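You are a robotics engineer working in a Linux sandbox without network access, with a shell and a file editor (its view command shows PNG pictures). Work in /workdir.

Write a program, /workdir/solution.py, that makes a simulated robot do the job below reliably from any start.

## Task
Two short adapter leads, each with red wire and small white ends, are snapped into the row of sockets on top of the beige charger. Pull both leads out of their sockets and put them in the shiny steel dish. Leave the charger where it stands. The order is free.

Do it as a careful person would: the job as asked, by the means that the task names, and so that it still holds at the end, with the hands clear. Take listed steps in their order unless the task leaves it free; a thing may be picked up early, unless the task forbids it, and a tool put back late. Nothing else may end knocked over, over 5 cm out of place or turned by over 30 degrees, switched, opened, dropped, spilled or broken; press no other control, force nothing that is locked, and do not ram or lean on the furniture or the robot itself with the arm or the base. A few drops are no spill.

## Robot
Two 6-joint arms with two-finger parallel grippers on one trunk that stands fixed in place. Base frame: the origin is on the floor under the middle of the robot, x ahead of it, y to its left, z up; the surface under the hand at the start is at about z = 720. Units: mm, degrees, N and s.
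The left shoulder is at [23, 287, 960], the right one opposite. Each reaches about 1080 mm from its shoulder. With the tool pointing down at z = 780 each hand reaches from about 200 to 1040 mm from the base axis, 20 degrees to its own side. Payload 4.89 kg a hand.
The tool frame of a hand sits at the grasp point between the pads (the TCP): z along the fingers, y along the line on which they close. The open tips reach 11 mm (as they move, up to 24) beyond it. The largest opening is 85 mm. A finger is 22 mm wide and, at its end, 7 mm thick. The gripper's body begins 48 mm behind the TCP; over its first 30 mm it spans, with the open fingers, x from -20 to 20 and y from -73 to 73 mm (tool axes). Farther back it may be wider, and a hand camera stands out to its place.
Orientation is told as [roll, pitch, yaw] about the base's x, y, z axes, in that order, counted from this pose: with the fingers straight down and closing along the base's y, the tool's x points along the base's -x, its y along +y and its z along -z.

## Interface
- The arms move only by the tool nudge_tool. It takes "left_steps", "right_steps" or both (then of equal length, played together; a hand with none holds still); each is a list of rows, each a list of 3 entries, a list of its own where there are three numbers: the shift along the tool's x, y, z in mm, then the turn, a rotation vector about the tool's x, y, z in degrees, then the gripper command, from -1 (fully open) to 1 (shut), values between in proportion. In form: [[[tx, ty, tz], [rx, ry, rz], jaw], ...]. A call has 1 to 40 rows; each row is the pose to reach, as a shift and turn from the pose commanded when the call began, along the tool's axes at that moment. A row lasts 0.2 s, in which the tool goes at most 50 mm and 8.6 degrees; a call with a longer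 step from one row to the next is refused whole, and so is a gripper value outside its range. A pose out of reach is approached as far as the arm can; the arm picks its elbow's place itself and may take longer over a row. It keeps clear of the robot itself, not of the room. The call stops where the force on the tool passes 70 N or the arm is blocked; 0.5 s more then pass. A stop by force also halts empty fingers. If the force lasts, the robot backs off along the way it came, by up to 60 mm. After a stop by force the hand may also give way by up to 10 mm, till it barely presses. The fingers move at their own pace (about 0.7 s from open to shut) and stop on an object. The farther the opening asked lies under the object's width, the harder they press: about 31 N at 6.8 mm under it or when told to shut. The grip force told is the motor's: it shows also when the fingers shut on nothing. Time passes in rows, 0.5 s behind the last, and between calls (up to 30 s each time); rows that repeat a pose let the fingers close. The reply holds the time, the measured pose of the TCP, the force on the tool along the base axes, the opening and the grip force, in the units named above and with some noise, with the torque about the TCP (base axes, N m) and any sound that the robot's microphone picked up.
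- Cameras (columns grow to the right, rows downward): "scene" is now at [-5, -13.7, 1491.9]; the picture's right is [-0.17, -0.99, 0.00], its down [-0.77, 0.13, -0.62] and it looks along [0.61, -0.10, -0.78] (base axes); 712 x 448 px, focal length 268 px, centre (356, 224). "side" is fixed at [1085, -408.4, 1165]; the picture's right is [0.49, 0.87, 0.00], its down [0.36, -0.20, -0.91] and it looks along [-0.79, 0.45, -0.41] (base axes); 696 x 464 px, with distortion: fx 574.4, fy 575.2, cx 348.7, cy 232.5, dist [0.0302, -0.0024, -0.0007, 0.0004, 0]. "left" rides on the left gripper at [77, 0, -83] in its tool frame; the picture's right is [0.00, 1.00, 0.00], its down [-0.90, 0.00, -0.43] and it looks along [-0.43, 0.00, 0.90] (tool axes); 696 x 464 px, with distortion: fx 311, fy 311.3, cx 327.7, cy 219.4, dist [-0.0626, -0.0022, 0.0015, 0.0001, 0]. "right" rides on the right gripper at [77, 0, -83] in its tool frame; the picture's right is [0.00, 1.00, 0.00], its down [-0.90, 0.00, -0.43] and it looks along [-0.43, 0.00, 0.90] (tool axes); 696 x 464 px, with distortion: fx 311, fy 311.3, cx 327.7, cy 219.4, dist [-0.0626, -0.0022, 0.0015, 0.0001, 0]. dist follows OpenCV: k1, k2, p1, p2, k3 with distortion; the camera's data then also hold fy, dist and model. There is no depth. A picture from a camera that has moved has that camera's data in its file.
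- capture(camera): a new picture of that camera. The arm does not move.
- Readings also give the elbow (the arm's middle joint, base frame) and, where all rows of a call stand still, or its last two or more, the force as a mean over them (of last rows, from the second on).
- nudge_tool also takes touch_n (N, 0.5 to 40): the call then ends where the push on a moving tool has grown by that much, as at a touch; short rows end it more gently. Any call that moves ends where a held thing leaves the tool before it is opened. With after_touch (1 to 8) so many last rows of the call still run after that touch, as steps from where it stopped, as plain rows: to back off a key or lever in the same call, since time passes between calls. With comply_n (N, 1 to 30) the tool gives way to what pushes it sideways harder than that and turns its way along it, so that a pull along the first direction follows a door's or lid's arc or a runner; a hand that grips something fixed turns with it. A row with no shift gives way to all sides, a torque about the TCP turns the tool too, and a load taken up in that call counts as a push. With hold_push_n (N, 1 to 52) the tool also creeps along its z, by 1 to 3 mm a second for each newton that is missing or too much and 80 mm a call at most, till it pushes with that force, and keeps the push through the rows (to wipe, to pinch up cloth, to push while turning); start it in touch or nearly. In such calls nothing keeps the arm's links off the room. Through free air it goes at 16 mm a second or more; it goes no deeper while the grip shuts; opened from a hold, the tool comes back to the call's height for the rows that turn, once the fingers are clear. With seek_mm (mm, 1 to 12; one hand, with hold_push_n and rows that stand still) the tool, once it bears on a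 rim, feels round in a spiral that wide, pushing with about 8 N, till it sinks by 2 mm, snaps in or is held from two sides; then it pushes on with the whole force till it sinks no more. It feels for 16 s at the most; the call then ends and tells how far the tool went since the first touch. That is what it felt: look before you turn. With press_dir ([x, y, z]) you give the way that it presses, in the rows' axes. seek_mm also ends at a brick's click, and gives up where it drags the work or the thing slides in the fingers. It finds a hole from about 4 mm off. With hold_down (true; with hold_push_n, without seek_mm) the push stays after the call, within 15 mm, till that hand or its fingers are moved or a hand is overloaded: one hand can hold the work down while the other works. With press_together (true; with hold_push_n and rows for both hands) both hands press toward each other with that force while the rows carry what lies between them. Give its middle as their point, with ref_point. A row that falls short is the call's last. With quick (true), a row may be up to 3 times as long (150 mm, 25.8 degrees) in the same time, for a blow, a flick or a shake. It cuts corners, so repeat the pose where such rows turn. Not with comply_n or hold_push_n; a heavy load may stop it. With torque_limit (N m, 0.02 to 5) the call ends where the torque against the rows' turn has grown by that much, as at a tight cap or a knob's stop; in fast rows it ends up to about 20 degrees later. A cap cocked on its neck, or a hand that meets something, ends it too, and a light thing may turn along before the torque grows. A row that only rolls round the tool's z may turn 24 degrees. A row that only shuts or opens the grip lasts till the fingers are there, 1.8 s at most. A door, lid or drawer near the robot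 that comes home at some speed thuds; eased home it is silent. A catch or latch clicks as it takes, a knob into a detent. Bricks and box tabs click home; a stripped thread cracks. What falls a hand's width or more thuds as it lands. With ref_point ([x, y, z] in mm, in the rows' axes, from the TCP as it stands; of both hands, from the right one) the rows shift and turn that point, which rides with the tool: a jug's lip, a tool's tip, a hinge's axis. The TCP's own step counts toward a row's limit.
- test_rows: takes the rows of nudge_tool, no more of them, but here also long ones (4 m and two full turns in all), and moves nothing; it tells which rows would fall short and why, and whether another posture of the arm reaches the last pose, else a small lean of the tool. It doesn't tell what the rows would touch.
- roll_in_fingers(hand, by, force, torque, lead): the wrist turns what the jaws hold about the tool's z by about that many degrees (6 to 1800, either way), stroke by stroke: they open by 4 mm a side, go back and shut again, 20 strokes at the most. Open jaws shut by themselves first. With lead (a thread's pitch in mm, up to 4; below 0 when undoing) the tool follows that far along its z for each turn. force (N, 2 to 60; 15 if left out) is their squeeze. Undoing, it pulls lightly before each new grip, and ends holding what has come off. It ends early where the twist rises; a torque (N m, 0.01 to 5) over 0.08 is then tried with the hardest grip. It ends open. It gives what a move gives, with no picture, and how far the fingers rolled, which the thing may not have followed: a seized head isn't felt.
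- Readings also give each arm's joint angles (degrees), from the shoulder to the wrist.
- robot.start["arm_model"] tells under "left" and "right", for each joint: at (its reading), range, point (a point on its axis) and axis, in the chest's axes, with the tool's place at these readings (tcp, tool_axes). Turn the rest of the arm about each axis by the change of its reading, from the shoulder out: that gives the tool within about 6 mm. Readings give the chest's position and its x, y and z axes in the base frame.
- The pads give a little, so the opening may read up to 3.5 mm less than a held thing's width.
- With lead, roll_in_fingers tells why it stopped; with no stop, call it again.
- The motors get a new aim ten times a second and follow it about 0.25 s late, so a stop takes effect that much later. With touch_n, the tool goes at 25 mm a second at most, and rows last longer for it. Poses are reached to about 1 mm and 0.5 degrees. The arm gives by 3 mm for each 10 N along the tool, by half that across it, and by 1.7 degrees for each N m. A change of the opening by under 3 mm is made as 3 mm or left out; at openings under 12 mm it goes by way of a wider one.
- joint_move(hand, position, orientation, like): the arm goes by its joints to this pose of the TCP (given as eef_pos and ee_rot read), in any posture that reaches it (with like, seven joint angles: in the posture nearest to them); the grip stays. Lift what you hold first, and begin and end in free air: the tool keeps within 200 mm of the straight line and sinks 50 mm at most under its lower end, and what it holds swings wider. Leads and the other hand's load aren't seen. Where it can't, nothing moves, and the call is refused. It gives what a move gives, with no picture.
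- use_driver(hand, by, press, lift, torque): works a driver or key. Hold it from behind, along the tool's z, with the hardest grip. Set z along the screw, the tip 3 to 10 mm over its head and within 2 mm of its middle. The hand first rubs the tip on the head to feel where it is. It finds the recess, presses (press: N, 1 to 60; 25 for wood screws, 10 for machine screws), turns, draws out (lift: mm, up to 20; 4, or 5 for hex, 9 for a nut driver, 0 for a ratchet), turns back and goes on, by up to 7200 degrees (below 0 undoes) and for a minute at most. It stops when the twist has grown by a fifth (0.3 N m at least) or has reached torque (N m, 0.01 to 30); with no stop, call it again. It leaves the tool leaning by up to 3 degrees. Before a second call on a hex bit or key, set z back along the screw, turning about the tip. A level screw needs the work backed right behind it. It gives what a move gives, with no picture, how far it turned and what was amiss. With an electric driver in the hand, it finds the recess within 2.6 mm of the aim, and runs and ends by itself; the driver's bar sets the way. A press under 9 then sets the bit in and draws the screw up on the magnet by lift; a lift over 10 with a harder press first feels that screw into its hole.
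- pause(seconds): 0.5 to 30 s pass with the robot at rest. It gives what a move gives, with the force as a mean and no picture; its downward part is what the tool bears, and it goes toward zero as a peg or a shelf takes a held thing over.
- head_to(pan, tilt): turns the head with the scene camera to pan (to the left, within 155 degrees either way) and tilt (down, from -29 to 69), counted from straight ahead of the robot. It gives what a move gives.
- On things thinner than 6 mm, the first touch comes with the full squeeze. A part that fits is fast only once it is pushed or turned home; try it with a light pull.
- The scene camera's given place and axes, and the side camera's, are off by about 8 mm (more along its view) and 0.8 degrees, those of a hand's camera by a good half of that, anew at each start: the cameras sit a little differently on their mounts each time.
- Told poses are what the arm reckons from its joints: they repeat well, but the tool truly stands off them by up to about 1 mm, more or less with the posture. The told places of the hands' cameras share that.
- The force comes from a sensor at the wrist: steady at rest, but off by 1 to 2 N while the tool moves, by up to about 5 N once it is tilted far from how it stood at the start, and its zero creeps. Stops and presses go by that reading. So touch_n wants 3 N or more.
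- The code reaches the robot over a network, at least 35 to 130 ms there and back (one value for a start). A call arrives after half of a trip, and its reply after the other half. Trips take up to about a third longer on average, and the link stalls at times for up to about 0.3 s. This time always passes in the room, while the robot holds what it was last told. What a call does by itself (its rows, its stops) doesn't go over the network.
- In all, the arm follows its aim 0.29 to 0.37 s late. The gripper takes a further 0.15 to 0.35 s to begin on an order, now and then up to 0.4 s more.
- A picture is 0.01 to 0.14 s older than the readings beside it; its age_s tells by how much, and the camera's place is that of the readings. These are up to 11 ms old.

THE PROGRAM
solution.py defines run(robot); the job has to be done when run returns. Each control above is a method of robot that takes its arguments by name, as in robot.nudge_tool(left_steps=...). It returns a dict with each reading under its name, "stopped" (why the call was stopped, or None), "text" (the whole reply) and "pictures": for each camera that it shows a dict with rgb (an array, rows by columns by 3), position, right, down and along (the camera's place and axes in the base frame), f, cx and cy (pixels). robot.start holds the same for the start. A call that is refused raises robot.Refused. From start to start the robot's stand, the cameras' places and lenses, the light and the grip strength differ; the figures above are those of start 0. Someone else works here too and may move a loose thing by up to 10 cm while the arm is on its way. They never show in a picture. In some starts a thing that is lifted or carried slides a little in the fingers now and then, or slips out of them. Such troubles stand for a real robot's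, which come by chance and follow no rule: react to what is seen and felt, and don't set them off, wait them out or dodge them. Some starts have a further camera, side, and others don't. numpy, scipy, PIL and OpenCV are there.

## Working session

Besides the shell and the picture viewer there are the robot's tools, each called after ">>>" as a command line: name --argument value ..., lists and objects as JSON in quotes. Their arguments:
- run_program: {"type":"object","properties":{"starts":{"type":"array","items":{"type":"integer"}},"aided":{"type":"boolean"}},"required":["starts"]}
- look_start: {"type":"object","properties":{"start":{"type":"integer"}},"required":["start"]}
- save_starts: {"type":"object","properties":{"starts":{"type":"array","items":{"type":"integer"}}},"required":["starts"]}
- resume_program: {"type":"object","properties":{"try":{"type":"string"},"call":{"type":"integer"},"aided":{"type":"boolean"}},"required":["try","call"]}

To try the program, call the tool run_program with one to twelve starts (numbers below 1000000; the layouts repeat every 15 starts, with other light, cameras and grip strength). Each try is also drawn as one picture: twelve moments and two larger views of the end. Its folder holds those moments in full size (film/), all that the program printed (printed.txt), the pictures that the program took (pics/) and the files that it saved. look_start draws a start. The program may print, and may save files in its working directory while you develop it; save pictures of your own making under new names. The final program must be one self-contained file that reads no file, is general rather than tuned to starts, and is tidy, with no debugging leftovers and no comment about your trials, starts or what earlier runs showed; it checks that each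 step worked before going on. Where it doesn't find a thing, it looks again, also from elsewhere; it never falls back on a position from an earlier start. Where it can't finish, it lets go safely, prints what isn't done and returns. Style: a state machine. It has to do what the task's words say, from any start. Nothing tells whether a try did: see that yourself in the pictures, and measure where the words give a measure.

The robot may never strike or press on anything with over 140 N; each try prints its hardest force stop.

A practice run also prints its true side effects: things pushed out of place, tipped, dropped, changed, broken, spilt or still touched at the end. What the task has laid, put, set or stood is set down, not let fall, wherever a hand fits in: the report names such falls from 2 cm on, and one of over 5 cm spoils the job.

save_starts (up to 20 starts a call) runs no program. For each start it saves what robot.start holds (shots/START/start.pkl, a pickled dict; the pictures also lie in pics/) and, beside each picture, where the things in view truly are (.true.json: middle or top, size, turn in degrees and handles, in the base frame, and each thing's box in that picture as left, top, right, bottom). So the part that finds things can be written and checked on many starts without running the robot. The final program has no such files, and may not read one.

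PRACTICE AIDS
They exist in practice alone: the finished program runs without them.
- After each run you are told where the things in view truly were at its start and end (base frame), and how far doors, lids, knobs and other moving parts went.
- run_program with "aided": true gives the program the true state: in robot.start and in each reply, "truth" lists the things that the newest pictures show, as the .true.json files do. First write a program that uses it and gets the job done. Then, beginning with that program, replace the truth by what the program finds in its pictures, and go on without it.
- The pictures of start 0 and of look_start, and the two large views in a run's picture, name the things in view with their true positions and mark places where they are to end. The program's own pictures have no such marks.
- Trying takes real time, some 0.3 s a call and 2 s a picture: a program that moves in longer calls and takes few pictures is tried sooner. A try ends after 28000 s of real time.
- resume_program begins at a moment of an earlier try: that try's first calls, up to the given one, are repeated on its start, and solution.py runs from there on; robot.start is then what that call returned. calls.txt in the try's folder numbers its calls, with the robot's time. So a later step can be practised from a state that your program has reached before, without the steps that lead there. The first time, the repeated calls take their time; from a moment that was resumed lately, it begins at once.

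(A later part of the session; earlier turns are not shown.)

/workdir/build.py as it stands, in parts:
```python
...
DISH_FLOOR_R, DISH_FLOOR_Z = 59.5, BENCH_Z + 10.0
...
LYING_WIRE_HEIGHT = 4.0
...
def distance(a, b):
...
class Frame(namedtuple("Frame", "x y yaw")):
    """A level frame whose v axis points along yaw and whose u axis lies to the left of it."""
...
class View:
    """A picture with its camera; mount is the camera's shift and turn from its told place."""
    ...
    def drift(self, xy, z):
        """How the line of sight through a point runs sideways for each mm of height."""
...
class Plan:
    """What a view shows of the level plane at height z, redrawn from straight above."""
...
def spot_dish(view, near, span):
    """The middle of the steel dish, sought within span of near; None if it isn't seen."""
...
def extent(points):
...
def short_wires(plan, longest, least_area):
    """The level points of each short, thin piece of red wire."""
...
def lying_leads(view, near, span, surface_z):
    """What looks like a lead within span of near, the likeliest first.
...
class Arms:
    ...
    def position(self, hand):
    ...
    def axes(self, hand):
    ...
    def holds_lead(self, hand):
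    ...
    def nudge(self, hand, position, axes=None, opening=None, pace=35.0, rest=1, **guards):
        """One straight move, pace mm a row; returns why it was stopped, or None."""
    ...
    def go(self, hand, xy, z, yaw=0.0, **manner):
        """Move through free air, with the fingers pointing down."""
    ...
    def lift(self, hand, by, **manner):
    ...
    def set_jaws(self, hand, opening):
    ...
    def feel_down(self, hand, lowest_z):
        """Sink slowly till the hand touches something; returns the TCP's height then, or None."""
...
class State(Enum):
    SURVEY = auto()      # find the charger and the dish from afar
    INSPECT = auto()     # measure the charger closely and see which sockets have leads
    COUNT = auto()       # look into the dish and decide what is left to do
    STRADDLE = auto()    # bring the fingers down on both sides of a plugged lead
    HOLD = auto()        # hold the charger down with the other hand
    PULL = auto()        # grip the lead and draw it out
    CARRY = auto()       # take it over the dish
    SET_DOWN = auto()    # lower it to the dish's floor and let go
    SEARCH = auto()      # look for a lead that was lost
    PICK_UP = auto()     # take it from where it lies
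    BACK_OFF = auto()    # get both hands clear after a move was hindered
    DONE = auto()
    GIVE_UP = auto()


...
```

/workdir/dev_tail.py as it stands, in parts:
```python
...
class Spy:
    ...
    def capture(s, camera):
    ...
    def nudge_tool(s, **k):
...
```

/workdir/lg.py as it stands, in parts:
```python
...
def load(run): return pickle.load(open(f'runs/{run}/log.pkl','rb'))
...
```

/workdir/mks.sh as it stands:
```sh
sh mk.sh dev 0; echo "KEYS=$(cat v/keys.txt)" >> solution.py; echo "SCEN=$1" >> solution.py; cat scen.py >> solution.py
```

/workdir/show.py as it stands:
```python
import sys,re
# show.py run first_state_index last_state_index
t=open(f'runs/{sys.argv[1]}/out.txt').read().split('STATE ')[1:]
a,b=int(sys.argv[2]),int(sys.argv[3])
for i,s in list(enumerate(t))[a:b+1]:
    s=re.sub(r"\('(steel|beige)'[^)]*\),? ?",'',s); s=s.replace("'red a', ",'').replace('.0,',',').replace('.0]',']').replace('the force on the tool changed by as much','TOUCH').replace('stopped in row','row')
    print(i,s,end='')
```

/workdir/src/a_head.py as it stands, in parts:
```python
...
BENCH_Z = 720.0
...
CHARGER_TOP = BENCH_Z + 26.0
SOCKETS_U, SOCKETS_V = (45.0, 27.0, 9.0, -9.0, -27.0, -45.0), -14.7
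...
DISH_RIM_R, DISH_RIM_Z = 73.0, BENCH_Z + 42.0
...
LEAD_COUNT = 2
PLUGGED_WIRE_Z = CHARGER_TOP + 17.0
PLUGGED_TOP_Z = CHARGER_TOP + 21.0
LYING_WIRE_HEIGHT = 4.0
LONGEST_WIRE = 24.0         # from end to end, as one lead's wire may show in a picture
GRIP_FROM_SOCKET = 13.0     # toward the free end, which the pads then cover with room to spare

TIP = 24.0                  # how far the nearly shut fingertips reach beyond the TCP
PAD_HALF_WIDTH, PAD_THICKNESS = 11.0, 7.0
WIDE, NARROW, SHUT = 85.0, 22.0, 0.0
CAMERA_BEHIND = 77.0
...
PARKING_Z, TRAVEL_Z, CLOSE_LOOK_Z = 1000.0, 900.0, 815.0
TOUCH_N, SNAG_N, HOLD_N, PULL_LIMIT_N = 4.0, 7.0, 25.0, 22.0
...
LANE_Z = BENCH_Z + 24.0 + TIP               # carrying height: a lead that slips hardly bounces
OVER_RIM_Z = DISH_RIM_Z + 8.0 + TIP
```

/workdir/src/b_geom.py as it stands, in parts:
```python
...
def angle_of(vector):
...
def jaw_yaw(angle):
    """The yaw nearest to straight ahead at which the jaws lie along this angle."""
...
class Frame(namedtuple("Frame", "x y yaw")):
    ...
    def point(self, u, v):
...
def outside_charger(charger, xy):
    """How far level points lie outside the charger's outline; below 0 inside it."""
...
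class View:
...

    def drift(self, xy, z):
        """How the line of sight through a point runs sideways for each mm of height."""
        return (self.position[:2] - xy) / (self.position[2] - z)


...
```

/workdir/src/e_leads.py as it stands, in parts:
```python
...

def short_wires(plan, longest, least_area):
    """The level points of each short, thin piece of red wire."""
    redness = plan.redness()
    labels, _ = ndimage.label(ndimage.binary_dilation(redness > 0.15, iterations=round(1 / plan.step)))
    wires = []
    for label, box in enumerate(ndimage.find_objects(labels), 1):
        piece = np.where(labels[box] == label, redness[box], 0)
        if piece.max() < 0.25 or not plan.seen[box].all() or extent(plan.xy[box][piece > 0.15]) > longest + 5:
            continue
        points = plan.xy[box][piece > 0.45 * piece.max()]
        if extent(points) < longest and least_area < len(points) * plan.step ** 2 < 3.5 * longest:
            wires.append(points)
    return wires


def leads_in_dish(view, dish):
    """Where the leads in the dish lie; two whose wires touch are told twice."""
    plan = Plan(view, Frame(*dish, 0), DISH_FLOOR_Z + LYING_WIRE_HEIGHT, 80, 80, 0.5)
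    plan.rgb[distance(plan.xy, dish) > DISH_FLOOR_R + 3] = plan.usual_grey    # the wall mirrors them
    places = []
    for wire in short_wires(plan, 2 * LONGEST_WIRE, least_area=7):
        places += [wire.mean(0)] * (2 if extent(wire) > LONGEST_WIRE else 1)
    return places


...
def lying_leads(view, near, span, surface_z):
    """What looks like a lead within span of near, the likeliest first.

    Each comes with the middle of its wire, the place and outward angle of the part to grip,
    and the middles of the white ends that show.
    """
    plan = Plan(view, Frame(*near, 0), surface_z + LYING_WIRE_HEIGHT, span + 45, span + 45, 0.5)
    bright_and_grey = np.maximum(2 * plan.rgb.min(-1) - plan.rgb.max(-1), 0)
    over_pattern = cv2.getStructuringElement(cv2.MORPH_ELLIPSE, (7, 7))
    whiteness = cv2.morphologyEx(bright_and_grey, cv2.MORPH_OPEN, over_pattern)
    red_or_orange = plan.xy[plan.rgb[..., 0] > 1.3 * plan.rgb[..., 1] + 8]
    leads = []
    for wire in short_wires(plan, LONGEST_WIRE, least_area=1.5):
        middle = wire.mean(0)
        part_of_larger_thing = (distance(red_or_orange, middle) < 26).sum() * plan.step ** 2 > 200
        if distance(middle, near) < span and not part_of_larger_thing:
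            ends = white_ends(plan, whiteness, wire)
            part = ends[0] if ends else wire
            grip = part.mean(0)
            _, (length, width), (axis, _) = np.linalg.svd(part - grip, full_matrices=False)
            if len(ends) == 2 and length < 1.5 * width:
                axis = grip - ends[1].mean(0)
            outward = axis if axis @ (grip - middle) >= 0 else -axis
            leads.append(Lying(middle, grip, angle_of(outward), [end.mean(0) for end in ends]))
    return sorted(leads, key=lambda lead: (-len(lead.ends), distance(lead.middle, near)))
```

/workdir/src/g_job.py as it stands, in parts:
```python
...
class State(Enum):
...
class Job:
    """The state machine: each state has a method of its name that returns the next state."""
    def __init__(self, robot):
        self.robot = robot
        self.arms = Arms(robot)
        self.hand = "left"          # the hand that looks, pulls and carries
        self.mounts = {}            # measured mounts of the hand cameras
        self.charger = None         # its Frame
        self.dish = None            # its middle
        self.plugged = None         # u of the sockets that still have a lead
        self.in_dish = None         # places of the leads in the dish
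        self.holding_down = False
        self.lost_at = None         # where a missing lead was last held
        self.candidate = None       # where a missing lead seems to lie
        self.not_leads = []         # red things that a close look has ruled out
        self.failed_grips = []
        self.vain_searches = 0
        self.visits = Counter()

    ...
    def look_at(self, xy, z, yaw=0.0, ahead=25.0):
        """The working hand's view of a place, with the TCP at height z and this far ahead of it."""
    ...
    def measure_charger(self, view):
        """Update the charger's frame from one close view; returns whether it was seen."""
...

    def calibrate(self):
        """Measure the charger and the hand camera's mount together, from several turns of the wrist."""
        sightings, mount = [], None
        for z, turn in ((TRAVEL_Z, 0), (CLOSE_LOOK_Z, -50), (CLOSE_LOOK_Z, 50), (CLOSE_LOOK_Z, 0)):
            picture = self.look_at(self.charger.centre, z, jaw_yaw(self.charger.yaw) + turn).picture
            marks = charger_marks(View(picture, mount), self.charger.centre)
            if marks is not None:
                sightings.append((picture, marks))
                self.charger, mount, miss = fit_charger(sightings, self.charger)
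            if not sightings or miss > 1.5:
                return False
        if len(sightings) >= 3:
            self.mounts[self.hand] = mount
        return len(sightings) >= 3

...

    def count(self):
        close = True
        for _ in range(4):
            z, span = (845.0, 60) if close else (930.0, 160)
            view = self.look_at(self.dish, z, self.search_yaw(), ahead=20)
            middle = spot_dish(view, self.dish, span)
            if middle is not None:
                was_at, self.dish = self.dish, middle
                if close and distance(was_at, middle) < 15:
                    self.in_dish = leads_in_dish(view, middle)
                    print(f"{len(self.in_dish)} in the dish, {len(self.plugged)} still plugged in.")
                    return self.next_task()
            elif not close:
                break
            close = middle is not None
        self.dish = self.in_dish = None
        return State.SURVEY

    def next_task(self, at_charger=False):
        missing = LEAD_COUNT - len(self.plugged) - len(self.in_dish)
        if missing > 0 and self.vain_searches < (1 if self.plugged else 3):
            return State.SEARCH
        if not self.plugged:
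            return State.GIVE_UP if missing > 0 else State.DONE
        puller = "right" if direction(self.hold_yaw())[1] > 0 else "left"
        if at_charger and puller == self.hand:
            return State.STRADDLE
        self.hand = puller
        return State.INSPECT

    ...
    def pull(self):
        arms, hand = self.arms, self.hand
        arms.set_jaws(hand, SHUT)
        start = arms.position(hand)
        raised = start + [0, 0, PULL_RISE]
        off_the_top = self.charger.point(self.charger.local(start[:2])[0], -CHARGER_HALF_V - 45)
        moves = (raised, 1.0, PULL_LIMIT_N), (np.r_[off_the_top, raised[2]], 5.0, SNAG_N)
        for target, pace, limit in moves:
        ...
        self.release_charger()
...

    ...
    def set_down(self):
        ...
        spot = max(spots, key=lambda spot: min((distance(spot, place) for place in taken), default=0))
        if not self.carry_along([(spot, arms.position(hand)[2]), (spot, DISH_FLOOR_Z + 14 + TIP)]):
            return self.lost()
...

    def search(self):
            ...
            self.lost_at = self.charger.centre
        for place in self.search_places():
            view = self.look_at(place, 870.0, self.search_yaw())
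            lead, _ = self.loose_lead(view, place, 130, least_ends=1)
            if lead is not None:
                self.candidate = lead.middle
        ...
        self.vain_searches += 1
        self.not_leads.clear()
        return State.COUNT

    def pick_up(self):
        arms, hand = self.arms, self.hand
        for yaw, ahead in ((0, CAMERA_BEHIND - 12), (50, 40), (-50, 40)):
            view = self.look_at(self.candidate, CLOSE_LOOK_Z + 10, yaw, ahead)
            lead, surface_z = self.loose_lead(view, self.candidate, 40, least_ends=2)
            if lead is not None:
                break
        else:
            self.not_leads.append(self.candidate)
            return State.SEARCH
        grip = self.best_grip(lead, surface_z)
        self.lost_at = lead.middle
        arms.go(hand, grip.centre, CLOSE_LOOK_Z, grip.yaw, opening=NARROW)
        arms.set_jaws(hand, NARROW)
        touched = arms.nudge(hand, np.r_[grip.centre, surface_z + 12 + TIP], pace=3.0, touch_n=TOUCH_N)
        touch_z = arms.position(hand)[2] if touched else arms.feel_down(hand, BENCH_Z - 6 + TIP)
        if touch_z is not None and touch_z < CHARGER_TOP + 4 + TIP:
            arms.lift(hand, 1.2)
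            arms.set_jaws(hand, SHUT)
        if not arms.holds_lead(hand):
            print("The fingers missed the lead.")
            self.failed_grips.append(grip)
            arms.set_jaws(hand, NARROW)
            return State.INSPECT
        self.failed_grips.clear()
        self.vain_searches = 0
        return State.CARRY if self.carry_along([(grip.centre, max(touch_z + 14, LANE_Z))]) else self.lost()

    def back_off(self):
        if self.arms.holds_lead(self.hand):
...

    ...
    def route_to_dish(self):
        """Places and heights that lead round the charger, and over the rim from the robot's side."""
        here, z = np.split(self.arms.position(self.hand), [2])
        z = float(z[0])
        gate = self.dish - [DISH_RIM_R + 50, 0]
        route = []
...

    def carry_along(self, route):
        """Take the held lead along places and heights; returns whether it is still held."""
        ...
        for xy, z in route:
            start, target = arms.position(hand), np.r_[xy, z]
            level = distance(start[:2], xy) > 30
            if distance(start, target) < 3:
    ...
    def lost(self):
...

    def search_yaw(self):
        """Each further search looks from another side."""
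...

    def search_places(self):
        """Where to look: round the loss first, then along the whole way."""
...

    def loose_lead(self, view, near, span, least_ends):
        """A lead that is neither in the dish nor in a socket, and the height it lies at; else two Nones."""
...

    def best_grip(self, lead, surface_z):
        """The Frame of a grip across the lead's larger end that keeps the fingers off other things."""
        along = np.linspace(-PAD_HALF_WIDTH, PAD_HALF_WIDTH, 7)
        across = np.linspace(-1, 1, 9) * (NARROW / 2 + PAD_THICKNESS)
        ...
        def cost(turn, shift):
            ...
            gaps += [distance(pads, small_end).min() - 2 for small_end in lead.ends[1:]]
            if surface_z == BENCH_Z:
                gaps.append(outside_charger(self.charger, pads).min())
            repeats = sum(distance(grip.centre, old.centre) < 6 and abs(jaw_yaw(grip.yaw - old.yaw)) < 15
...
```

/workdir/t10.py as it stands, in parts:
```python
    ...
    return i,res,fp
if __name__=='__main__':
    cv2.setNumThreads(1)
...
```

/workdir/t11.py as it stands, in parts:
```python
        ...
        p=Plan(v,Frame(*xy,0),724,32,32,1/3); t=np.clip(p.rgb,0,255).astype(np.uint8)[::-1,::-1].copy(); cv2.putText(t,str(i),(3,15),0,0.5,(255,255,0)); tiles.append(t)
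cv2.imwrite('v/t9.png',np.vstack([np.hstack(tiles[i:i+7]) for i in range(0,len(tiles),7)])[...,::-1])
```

View /workdir/v/raw.png

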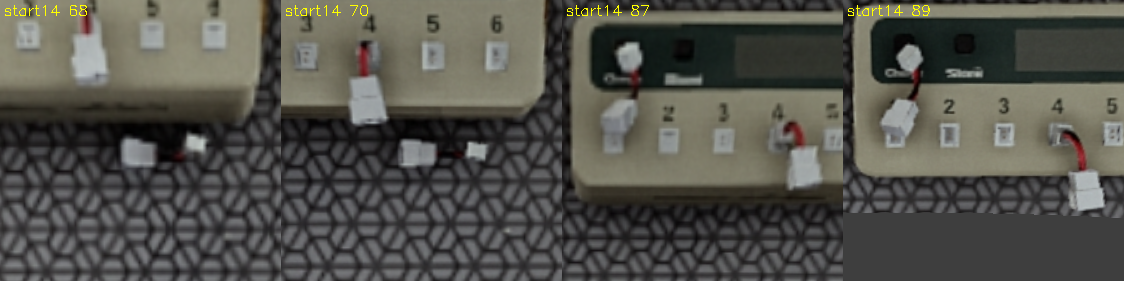

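```bash
cd /workdir && python show.py 018_start17 20 26 | cut -c1-140 | grep -v "w=85" | head -50; python t8.py >/dev/null; cat > t13.py <<'EOF'
import pickle,numpy as np,cv2
from build import *
data=pickle.load(open('v/all.pkl','rb'))
rows=[]
for i,d in enumerate(data):
    if d['tag'] not in('COUNT','after') or d['pic']['position'][2]>960: continue
    dish=[t for t in d['truth'] if 'steel' in t['name']]
    if not dish: continue
    c=np.array(dish[0]['centre'][:2]); v=View(d['pic'],d['mount'])
    if distance(v.position[:2],c)>90: continue
    T=[t for t in d['truth'] if 'adapter' in t['name'] and distance(t['centre'][:2],c)<62]
    plan = Plan(v, Frame(*c, 0), DISH_FLOOR_Z + LYING_WIRE_HEIGHT, 80, 80, 0.5)
    plan.rgb[distance(plan.xy, c) > DISH_FLOOR_R + 3] = plan.usual_grey
    W=short_wires(plan,48,1.0)
    for w in W:
        k=min(T,key=lambda t:distance(t['centre'][:2],w.mean(0)),default=None)
        rows.append((i,len(T),len(W),len(w)/4,round(extent(w)),None if k is None else round(distance(k['centre'][:2],w.mean(0))),k and k['tilt']))
    if len(W)!=len(T): print('count',i,d['name'],len(T),rows[-len(W):] if W else [])
a=np.array([(r[3],r[4]) for r in rows]); print(len(rows),np.percentile(a,[0,2,5,50,95,100],axis=0).T)
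print([r for r in rows if r[3]<14])
EOF
python t13.py
```

```text
20 CARRY right charger [470.8, 100.6, -0.1] dish [ 605.5 -184.5] plugged [] cand [612.97647059 -79.52352941]
  143 t=265.2 right [396.8, 89.6, 815.1] [0.1, -0.2, 10.3] F=[-0.3, -0.1, -0.3] w=6.7 
  144 t=267.2 right [531.2, 189.8, 814.5] [0.1, -0.1, -0.2] F=[-0.9, -0.7, 0.3] w=6.7 
  145 t=275.4 right [531.5, 190.5, 778.7] [0.1, -0.2, -0.2] F=[-0.5, 0.1, 0.2] w=6.7 
  146 t=283.2 right [531.4, 190.1, 747.8] [0.1, -0.2, -0.2] F=[-0.9, 0.1, 1] w=6.7 row 36 (right hand): the force on the tool changed by as 
  147 t=285.6 right [531.4, 190.1, 747.8] [0.1, -0.2, -0.2] F=[-0.6, -0.3, -0.2] w=25.9 
  148 t=287.6 right [531.4, 190, 788] [0.1, -0.2, -0.2] F=[-0.4, -0.6, 0.1] w=25.9 
The lead slipped out of the fingers.
  149 t=289.6 right [531.4, 190, 788] [0.1, -0.2, -0.2] F=[-0.3, -1.2, 0.3] w=22.1 
21 SEARCH right charger [470.8, 100.6, -0.1] dish [ 605.5 -184.5] plugged [] cand [612.97647059 -79.52352941]
  150 t=291.2 right [531.2, 190.3, 869.7] [0.1, -0.2, -0.2] F=[-0.6, -0.1, 0] w=22.1 
  CAP 152 right [([529, 187, 723], 180, 86), ([605, -82, 732], 45, 91), ]
22 PICK_UP right charger [470.8, 100.6, -0.1] dish [ 605.5 -184.5] plugged [] cand [532.62150993 181.03210588]
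  CAP 154 right [([529, 187, 723], 180, 86), ([605, -82, 732], 45, 91), ]
  155 t=298.0 right [518.4, 187, 814.5] [0.4, -0.1, -35.5] F=[0.1, 0, 0.3] w=22.4 
  156 t=300.0 right [518.5, 186.9, 814.5] [0.4, -0.1, -35.5] F=[0.4, 0.1, 0.6] w=22.4 
  157 t=305.0 right [518.5, 186.8, 756.6] [0.4, -0.1, -35.5] F=[0.3, -0.4, 0.3] w=22.4 
  158 t=309.1 right [518.8, 187, 744] [0.3, -0.1, -35.5] F=[-0.2, -0.7, 0.8] w=22.4 row 17 (right hand): the force on the tool changed by as
  159 t=310.4 right [518.8, 186.8, 745.1] [0.4, -0.1, -35.5] F=[-0.3, -0.4, -0.2] w=22.4 
  160 t=312.8 right [518.8, 186.9, 745.1] [0.4, -0.1, -35.5] F=[-0.5, -0.4, -0.3] w=4.8 
  161 t=314.4 right [518.6, 186.8, 768.4] [0.4, -0.1, -35.5] F=[-0.1, -0.1, -0.5] w=4.8 
23 CARRY right charger [470.8, 100.6, -0.1] dish [ 605.5 -184.5] plugged [] cand [532.62150993 181.03210588]
  CAP 162 scene [([530, 188, 747], 131, 92), ([605, -82, 732], 45, 91), ]
  163 t=316.3 right [518.6, 186.6, 776.5] [0.4, -0.1, -35.5] F=[-0.2, -0.4, -0.9] w=4.8 
  164 t=318.7 right [396.2, 187.8, 777.7] [0, 0.1, -0.1] F=[0.1, -0.2, -0.1] w=4.8 
  165 t=320.1 right [397.4, 187.2, 767.6] [0, 0.1, -0.1] F=[-0.1, -0.7, -0.1] w=4.8 
  166 t=322.9 right [396.1, 11.4, 767.9] [0, 0.1, -0.1] F=[-0.3, 0.3, 0.4] w=4.8 
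  167 t=326.2 right [482.4, -184.8, 768.5] [0, 0, -0.1] F=[-0.4, -0.3, 0.1] w=4.8 
  168 t=328.0 right [482.1, -184.7, 794.2] [0, 0.1, -0.1] F=[0.3, -0.6, 0.2] w=4.8 
  169 t=330.2 right [590.9, -183.9, 793.8] [0, 0, -0.1] F=[-0.6, -0.4, 0.3] w=4.8 
24 SET_DOWN right charger [470.8, 100.6, -0.1] dish [ 605.5 -184.5] plugged [] cand [532.62150993 181.03210588]
  CAP 170 right [([600, -177, 772], 174, 91), ([605, -82, 732], 45, 91), ]
  171 t=332.3 right [605.6, -160.5, 794] [0, 0.1, -0.1] F=[-0.6, -0.5, -0.3] w=4.8 
  172 t=334.1 right [605.7, -160.3, 768] [0, 0, -0.1] F=[-0.3, -1, -0.3] w=4.8 
  173 t=337.2 right [606, -160.2, 758.9] [0, 0, -0.1] F=[-0.1, -0.4, 1.7] w=4.8 row 13 (right hand): the force on the tool changed by as mu
  174 t=339.6 right [606, -160.2, 759] [0, 0, -0.1] F=[-0.4, -0.1, 0.4] w=25.9 
  175 t=341.4 right [605.5, -160.2, 798.6] [0, 0, -0.1] F=[-0.4, 0.2, -0.1] w=25.9 
25 COUNT right charger [470.8, 100.6, -0.1] dish [ 605.5 -184.5] plugged [] cand [532.62150993 181.03210588]
  176 t=342.9 right [605.4, -160.2, 845.4] [0, 0, -0.1] F=[-0.1, -1, -0.3] w=25.9 
  CAP 178 right [([615, -153, 737], -147, 86), ([605, -82, 732], 45, 91)]
1 in the dish, 0 still plugged in.
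26 SEARCH right charger [470.8, 100.6, -0.1] dish [ 605.5 -184.5] plugged [] cand [532.62150993 181.03210588]
  CAP 181 right [([615, -153, 737], -147, 86), ([605, -82, 732], 45, 91)]
81 [[ 5.5   7.6  20.   33.   49.25 54.25]
 [ 4.    4.    8.   13.   15.   15.  ]]
[(893, 1, 1, 5.5, 4, 9, 164), (913, 1, 1, 8.0, 4, 9, 164), (922, 2, 2, 7.0, 4, 8, 164), (932, 2, 2, 9.5, 5, 8, 164)]
```

```bash
cd /workdir && cat > solution.py <<'EOF'
def run(robot):
    def tell(tag):
        r=robot.capture(camera='left')
        print(tag,[(t['centre'],t['yaw'],t['tilt']) for t in r['truth'] if 'adapter' in t['name'] or 'steel' in t['name']])
    robot.nudge_tool(left_steps=[[[0,0,-1.2],[0,0,0],0.48]]*2)
    r=robot.nudge_tool(left_steps=[[[0,0,0],[0,0,0],1]]*6); tell((r['left_eef_pos'],r['left_opening'],r['left_ft_force']))
    r=robot.nudge_tool(left_steps=[[[0,0,-8*i],[0,0,0],1] for i in (1,2,3,4,4)]); tell((r['left_eef_pos'],r['left_opening'],r['left_ft_force'],r['stopped']))
EOF
```

```text
(no output)
```

>>> resume_program --try "018_start12" --call 111 --aided true

```text
start 12: the program ran to its end; ended at 225 s after 5 calls; force stops 0; side effects: adapter lead is still touched; picture: runs/019_start12/film.png
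truly, at the start (base frame, mm): red adapter lead middle [446.0, 89.0, 758.0], turned -90.0 degrees; steel parts dish middle [605.0, -185.0, 741.0], turned -90.0 degrees; red adapter lead middle [446.0, 147.0, 756.0], turned -90.0 degrees; green battery lead middle [674.0, 316.0, 728.0]; orange battery lead middle [681.0, 256.0, 728.0]; green battery plug middle [737.0, 308.0, 724.0], turned -105.0 degrees; green flight battery middle [601.0, 312.0, 733.0], turned -2.0 degrees; orange battery plug middle [744.0, 251.0, 724.0], turned -102.0 degrees; blue battery lead middle [673.0, 388.0, 728.0]; orange flight battery middle [601.0, 248.0, 733.0], turned 1.0 degrees; blue battery plug middle [737.0, 386.0, 724.0], turned -100.0 degrees; blue flight battery middle [601.0, 378.0, 733.0], turned 3.0 degrees; purple battery lead middle [681.0, 183.0, 728.0]; grey wash bowl middle [763.0, -235.0, 747.0], turned -90.0 degrees; purple flight battery middle [601.0, 182.0, 733.0], turned -4.0 degrees; purple battery plug middle [743.0, 172.0, 724.0], turned -107.0 degrees
truly, at the end (base frame, mm): red adapter lead middle [446.0, 89.0, 758.0], turned -90.0 degrees; steel parts dish middle [605.0, -185.0, 741.0], turned -90.0 degrees; red adapter lead middle [533.0, -187.0, 787.0], turned -87.0 degrees; kitchen scale tare button middle [581.0, -51.0, 739.0], slid to -0.0 (shut 0.0, open 2.0); hex key middle [600.0, -330.0, 722.0], turned 0.0 degrees; grey wash bowl middle [763.0, -235.0, 747.0], turned -90.0 degrees; kitchen scale middle [670.0, 0.0, 729.0], turned -93.0 degrees; six-port charger power inlet middle [470.0, 43.0, 732.0], slid to -0.0 (shut 0.0, open 0.0); six-port charger port six middle [455.0, 55.0, 746.0], slid to -0.0 (shut 0.0, open 0.0); cross screwdriver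 middle [655.0, -430.0, 735.0], turned -92.0 degrees; six-port charger port five middle [455.0, 73.0, 746.0], slid to -0.0 (shut 0.0, open 0.0); pliers middle [567.0, -482.0, 728.0], turned -85.0 degrees; six-port charger port four middle [455.0, 91.0, 746.0], slid to -0.0 (shut 0.0, open 0.0); beige six-port charger middle [470.0, 100.0, 733.0], turned -90.0 degrees; nut driver middle [700.0, -435.0, 735.0], turned -87.0 degrees; six-port charger port three middle [455.0, 109.0, 746.0], slid to -0.0 (shut 0.0, open 0.0)
truly, parts that move: kitchen scale tare button slides from 0 (shut) to 2 (open) mm: -0 at the start, -0 to -0 on the way, -0 at the end; battery box catch turns from 0 (shut) to 90 (open) degrees: 0 at the start, 0 to 0 on the way, 0 at the end; six-port charger charge key slides from 0 (shut) to 2 (open) mm: -0 at the start, -0 to -0 on the way, -0 at the end; six-port charger port six slides from 0 (shut) to 0 (open) mm: -0 at the start, -0 to -0 on the way, -0 at the end; six-port charger port five slides from 0 (shut) to 0 (open) mm: -0 at the start, -0 to -0 on the way, -0 at the end; six-port charger power inlet slides from 0 (shut) to 0 (open) mm: -0 at the start, -0 to -0 on the way, -0 at the end; six-port charger store key slides from 0 (shut) to 2 (open) mm: -0 at the start, -0 to -0 on the way, -0 at the end; six-port charger port three slides from 0 (shut) to 0 (open) mm: -0 at the start, -0 to -0 on the way, -0 at the end
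([531.7, -190.2, 786.8], 4.8, [-1.1, 0.5, -0.1]) [([446.0, 89.0, 758.0], -90.0, 0), ([605.0, -185.0, 741.0], -90.0, 0), ([533.0, -187.0, 755.0], -87.0, 91)]
([531.8, -190.1, 818.8], 4.8, [0.8, -0.7, 0.1], None) [([446.0, 89.0, 758.0], -90.0, 0), ([605.0, -185.0, 741.0], -90.0, 0), ([533.0, -187.0, 787.0], -87.0, 91)]
```

```bash
cd /workdir && cat > t14.py <<'EOF'
import pickle,numpy as np,cv2,sys,time
from multiprocessing import Pool
from build import *
data=pickle.load(open('v/all.pkl','rb'))
def job(i):
    d=data[i]; v=View(d['pic'],d['mount'])
    c=v.position[:2]+v.axes[:2,2]/np.linalg.norm(v.axes[:2,2])*90
    T=[t for t in d['truth'] if 'adapter' in t['name']]
    dish=[t for t in d['truth'] if 'steel' in t['name']]
    L=lying_leads(v,c,150,720)
    def near_true(l): return any(distance(l.middle+v.drift(l.middle,724)*(t['centre'][2]-724),t['centre'][:2])<25 for t in T)
    def rr(l): return round(float(distance(l.middle+v.drift(l.middle,724)*38,dish[0]['centre'][:2]))) if dish else 999
    return [(i,np.round(l.middle).tolist(),len(l.ends),rr(l)) for l in L if l.ends and not near_true(l) and rr(l)>65]
if __name__=='__main__':
    cv2.setNumThreads(1)
    idx=[];keys=set()
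    for i,d in enumerate(data):
        p=d['pic']['position']; k=(d['name'],round(p[0]/25),round(p[1]/25),round(p[2]/25),round(d['pic']['right'][0],1))
        if p[2]<960 and d['tag'] in('SEARCH','PICK_UP','COUNT','STRADDLE') and k not in keys: keys.add(k); idx.append(i)
    R=sum(Pool(2).map(job,idx),[]); print(len(idx),R)
    tiles=[]
    for i,xy,n,r in R[:21]:
        d=data[i]; p=Plan(View(d['pic'],d['mount']),Frame(*xy,0),724,32,32,1/3); t=np.clip(p.rgb,0,255).astype(np.uint8)[::-1,::-1].copy(); cv2.putText(t,f"{i} e{n}",(3,15),0,0.5,(255,255,0)); tiles.append(t)
    while len(tiles)%7: tiles.append(tiles[0]*0)
    cv2.imwrite('v/t9.png',np.vstack([np.hstack(tiles[i:i+7]) for i in range(0,len(tiles),7)])[...,::-1])
EOF
time python t14.py
```

```text
305 [(858, [645.0, 179.0], 1, 338), (1023, [641.0, 243.0], 1, 416), (1023, [634.0, 301.0], 1, 461), (1023, [633.0, 313.0], 1, 471), (1063, [665.0, -320.0], 2, 175)]
real	1m1.685s
user	1m42.519s
sys	0m11.037s
```

View /workdir/v/t9.png

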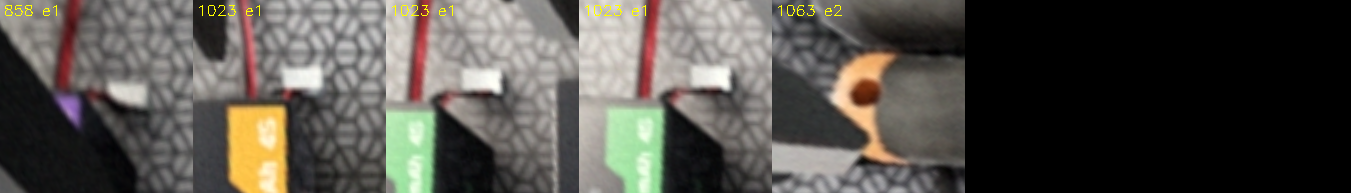

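```bash
cd /workdir && python - <<'EOF'
def sub(path, old, new, n=1):
    s=open(path).read(); assert s.count(old)==n,(path,old[:60],s.count(old)); open(path,'w').write(s.replace(old,new))
def between(path,a,b,new):
    s=open(path).read(); i=s.index(a); j=s.index(b,i); open(path,'w').write(s[:i]+new+s[j:])
e='src/e_leads.py'; g='src/g_job.py'; a='src/a_head.py'; b='src/b_geom.py'
sub(e,'def short_wires(plan, longest, least_area):','def short_wires(plan, longest):')
sub(e,'iterations=round(1 / plan.step)','iterations=round(2 / plan.step)')
sub(e,'least_area < len(points)','1.5 < len(points)')
sub(e,'''    for wire in short_wires(plan, 2 * LONGEST_WIRE, least_area=7):
        places += [wire.mean(0)] * (2 if extent(wire) > LONGEST_WIRE else 1)
''','''    for wire in short_wires(plan, 2 * LONGEST_WIRE):
        too_much_for_one = extent(wire) > LONGEST_WIRE or len(wire) * plan.step ** 2 > 3 * LONGEST_WIRE
        places += [wire.mean(0)] * (2 if too_much_for_one else 1)
''')
sub(e,'LONGEST_WIRE, least_area=1.5)','LONGEST_WIRE)')
sub(e,'''            if len(ends) == 2 and length < 1.5 * width:
                axis = grip - ends[1].mean(0)
''','''            if ends and length < 1.5 * width:
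                axis = grip - (ends[1].mean(0) if len(ends) == 2 else middle)
''')
sub(b,'''    def drift(self, xy, z):
        """How the line of sight through a point runs sideways for each mm of height."""
        return (self.position[:2] - xy) / (self.position[2] - z)
''','''    def sight_line(self, xy, z):
        """The line of sight through a point, as a function from height to level place."""
        drift = (self.position[:2] - xy) / (self.position[2] - z)
        return lambda height: xy + drift * (height - z)
''')
sub(a,'''LYING_WIRE_HEIGHT = 4.0
''','''LYING_WIRE_HEIGHT = 4.0
LONGEST_HANG = 22.0         # below the fingertips, of a lead that was hooked over an edge
''')
sub(g,'''        self.holding_down = False
        self.lost_at''','''        self.holding_down = False
        self.hang = 0.0             # by how much the held lead has to be carried higher
        self.lost_at''')
between(g,'    def count(self):','    def next_task(','''    def count(self):
        self.in_dish = []
        for yaw in (0, 50, -50):
            view = self.view_into_dish(yaw)
            if view is None:
                self.dish = self.in_dish = None
                return State.SURVEY
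            self.in_dish = max(self.in_dish, leads_in_dish(view, self.dish), key=len)
            if self.missing() <= 0:
                break
        print(f"{len(self.in_dish)} in the dish, {len(self.plugged)} still plugged in.")
        return self.next_task()

    def missing(self):
        return LEAD_COUNT - len(self.plugged) - len(self.in_dish)

''')
sub(g,'''        missing = LEAD_COUNT - len(self.plugged) - len(self.in_dish)
        if missing > 0 and''','''        if self.missing() > 0 and''')
sub(g,'State.GIVE_UP if missing > 0','State.GIVE_UP if self.missing() > 0')
sub(g,'''    def calibrate(self):''','''    def view_into_dish(self, yaw):
        """A close view from over the dish, whose place is updated; None if it isn't there."""
        close = True
        for _ in range(4):
            z, span = (845.0, 60) if close else (930.0, 160)
            view = self.look_at(self.dish, z, yaw, ahead=20)
            middle = spot_dish(view, self.dish, span)
            if middle is not None:
                was_at, self.dish = self.dish, middle
                if close and distance(was_at, middle) < 15:
                    return view
            elif not close:
                break
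            close = middle is not None
        return None

    def calibrate(self):''')
sub(g,'''        arms.set_jaws(hand, SHUT)
        start = arms.position(hand)
''','''        arms.set_jaws(hand, SHUT)
        self.hang = 0.0
        start = arms.position(hand)
''')
sub(g,'[(spot, arms.position(hand)[2]), (spot, DISH_FLOOR_Z + 14 + TIP)]','[(spot, OVER_RIM_Z + rise), (spot, DISH_FLOOR_Z + 14 + TIP)]')
sub(g,'''        here, z = np.split(self.arms.position(self.hand), [2])
        z = float(z[0])
''','''        position = self.arms.position(self.hand)
        here, z = position[:2], position[2] - self.hang
''')
sub(g,'np.r_[xy, z]\n            level','np.r_[xy, z + self.hang]\n            level')
sub(g,'''            view = self.look_at(place, 870.0, self.search_yaw())
            lead, _ = self.loose_lead(view, place, 130, least_ends=1)
''','''            lead = self.loose_lead(self.look_at(place, 870.0, yaw), place, 130)
''')
sub(g,'''        for place in self.search_places():
''','''        yaw = (0, 50, -50)[self.vain_searches % 3]
        for place in self.search_places():
''')
between(g,'    def search_yaw(self):','    def search_places(','')
between(g,'    def pick_up(self):','    def back_off(self):','''    def pick_up(self):
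        arms, hand = self.arms, self.hand
        lead, surface_z = self.measure_candidate()
        misses = sum(distance(grip.centre, self.candidate) < 40 for grip in self.failed_grips)
        if lead is None or misses >= 4:
            self.not_leads.append(self.candidate)
            return State.SEARCH
        grip = self.best_grip(lead, surface_z)
        self.lost_at = lead.middle
        arms.go(hand, grip.centre, CLOSE_LOOK_Z, grip.yaw, opening=NARROW)
        arms.set_jaws(hand, NARROW)
        touched = arms.nudge(hand, np.r_[grip.centre, surface_z + 12 + TIP], pace=3.0, touch_n=TOUCH_N)
        touch_z = arms.position(hand)[2] if touched else arms.feel_down(hand, BENCH_Z - 6 + TIP)
        # Fingers that rest on the dish's wall must not shut.
        highest = surface_z if distance(grip.centre, self.dish) < DISH_RIM_R + 20 else CHARGER_TOP
        if touch_z is not None and touch_z < highest + 6 + TIP:
            arms.lift(hand, 1.2)
            arms.set_jaws(hand, SHUT)
        if not arms.holds_lead(hand):
            print("The fingers missed the lead.")
            self.failed_grips.append(grip)
            arms.set_jaws(hand, NARROW)
            return State.INSPECT
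        self.failed_grips.clear()
        self.vain_searches = 0
        self.hang = float(np.clip(touch_z - TIP - BENCH_Z, 0, LONGEST_HANG))
        return State.CARRY if self.carry_along([(grip.centre, max(touch_z + 8, LANE_Z))]) else self.lost()

''')
sub(g,'''        self.not_leads.clear()
''','''        self.not_leads.clear()
        self.failed_grips.clear()
''')
between(g,'    def loose_lead(','    def best_grip(','''    def loose_lead(self, view, near, span):
        """A lead in this view that is neither in the dish nor in a socket; None if there is none."""
        plugged_wires = [self.charger.point(u, SOCKETS_V - 4) for u in self.plugged]
        for lead in lying_leads(view, near, span, BENCH_Z):
            sight = view.sight_line(lead.middle, BENCH_Z + LYING_WIRE_HEIGHT)
            if outside_charger(self.charger, sight(CHARGER_TOP + LYING_WIRE_HEIGHT)) < 0:
                ends_wanted = 0     # white hardly shows on beige
            elif distance(lead.middle, self.lost_at) < 150:
                ends_wanted = 1     # the other may be hidden
            else:
                ends_wanted = 2     # a battery's own short lead has one
            if (len(lead.ends) >= ends_wanted and distance(sight(DISH_RIM_Z), self.dish) > DISH_RIM_R - 8
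                    and all(distance(sight(PLUGGED_WIRE_Z), place) > 9 for place in plugged_wires)
                    and all(distance(lead.middle, place) > 15 for place in self.not_leads)):
                return lead
        return None

    def measure_candidate(self):
        """The candidate as close views show it: a Lying and the height it lies at; else two Nones."""
        sightings = []
        for yaw, ahead in ((0, 0), (0, CAMERA_BEHIND - 12), (50, 10), (-50, 10)):
            view = self.look_at(self.candidate, CLOSE_LOOK_Z + 10, yaw, ahead)
            if not sightings and outside_charger(self.charger, self.candidate) < 40:
                self.measure_charger(view)
            lead = self.loose_lead(view, self.candidate, 45)
            if lead is not None:
                sightings.append((view, view.sight_line(lead.middle, BENCH_Z + LYING_WIRE_HEIGHT)))
            if len(sightings) == 2:
                break
        if not sightings:
            return None, None
        (_, first), (view, last) = sightings[0], sightings[-1]
        wire_z = min(BENCH_Z + LYING_WIRE_HEIGHT + np.arange(44), key=lambda z: distance(first(z), last(z)))
        if outside_charger(self.charger, last(CHARGER_TOP + LYING_WIRE_HEIGHT)) < 0:
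            surface_z = CHARGER_TOP
        elif wire_z > CHARGER_TOP and distance(last(DISH_RIM_Z), self.dish) < DISH_RIM_R + 10:
            surface_z = DISH_RIM_Z
        elif distance(last(DISH_RIM_Z), self.dish) < DISH_RIM_R:
            return None, None
        elif wire_z < BENCH_Z + 14 or distance(last(wire_z), self.dish) < DISH_RIM_R + 20:
            surface_z = BENCH_Z
        else:
            surface_z = wire_z - LYING_WIRE_HEIGHT
        leads = lying_leads(view, last(surface_z + LYING_WIRE_HEIGHT), 10, surface_z)
        return (leads[0], surface_z) if leads else (None, None)

''')
sub(g,'''        along = np.linspace(-PAD_HALF_WIDTH''','''        if surface_z == DISH_RIM_Z:    # the fingers shut along the rim, and so can't take hold of it
            return Frame(*lead.middle, jaw_yaw(angle_of(lead.middle - self.dish)))
        along = np.linspace(-PAD_HALF_WIDTH''')
sub(g,'''            if surface_z == BENCH_Z:
                gaps.append''','''            if surface_z != CHARGER_TOP:
                gaps.append''')
EOF
grep -n "drift" src/*.py
cat >> scen.py <<'EOF'
_init2=Job.__init__
def _init3(job,spy):
    _init2(job,spy)
    me=min(KEYS,key=lambda k:distance(eval(k),spy.start['left_eef_pos'])); sc=SCEN[KEYS[me]]
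    if 'rim' in sc:
        rng=np.random.default_rng(KEYS[me]); left=[3]; oc=job.carry
        def carry():
            if left[0]<=0: return oc()
            left[0]-=1; a,h=job.arms,job.hand
            route=job.route_to_dish()
            if not job.carry_along(route[:-1]): return job.lost()
            p=a.position(h); d=job.dish-p[:2]; L=np.linalg.norm(d); r=rng.uniform(72,100); go=max(L-r,1)
            R=a.axes(h); u=R.T@np.r_[d/L,0]; n=math.ceil(go/20)
            print('  INJECT at r',round(r))
            rows=[[(u*go*(i+1)/n).tolist(),[0,0,0],1 if i<n-2 else 0.6] for i in range(n)]+[[(u*(go+8)).tolist(),[0,0,0],0.6]]*4
            spy.r.nudge_tool(**{h+'_steps':rows}); spy.n+=1
            a.readings=spy.nudge_tool(**{h+'_steps':[[[0,0,0],[0,0,0],0.6]]}); job.lost_at=a.position(h)[:2]
            return job.lost()
        job.carry=carry
Job.__init__=_init3
EOF
cat > res.py <<'EOF'
# resume helper: python res.py -> appended state preset
EOF
sh mks.sh "{s:'rim' for s in range(20)}"; python -c "import solution"
```

```text
src/b_geom.py:85:        drift = (self.position[:2] - xy) / (self.position[2] - z)
src/b_geom.py:86:        return lambda height: xy + drift * (height - z)
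```

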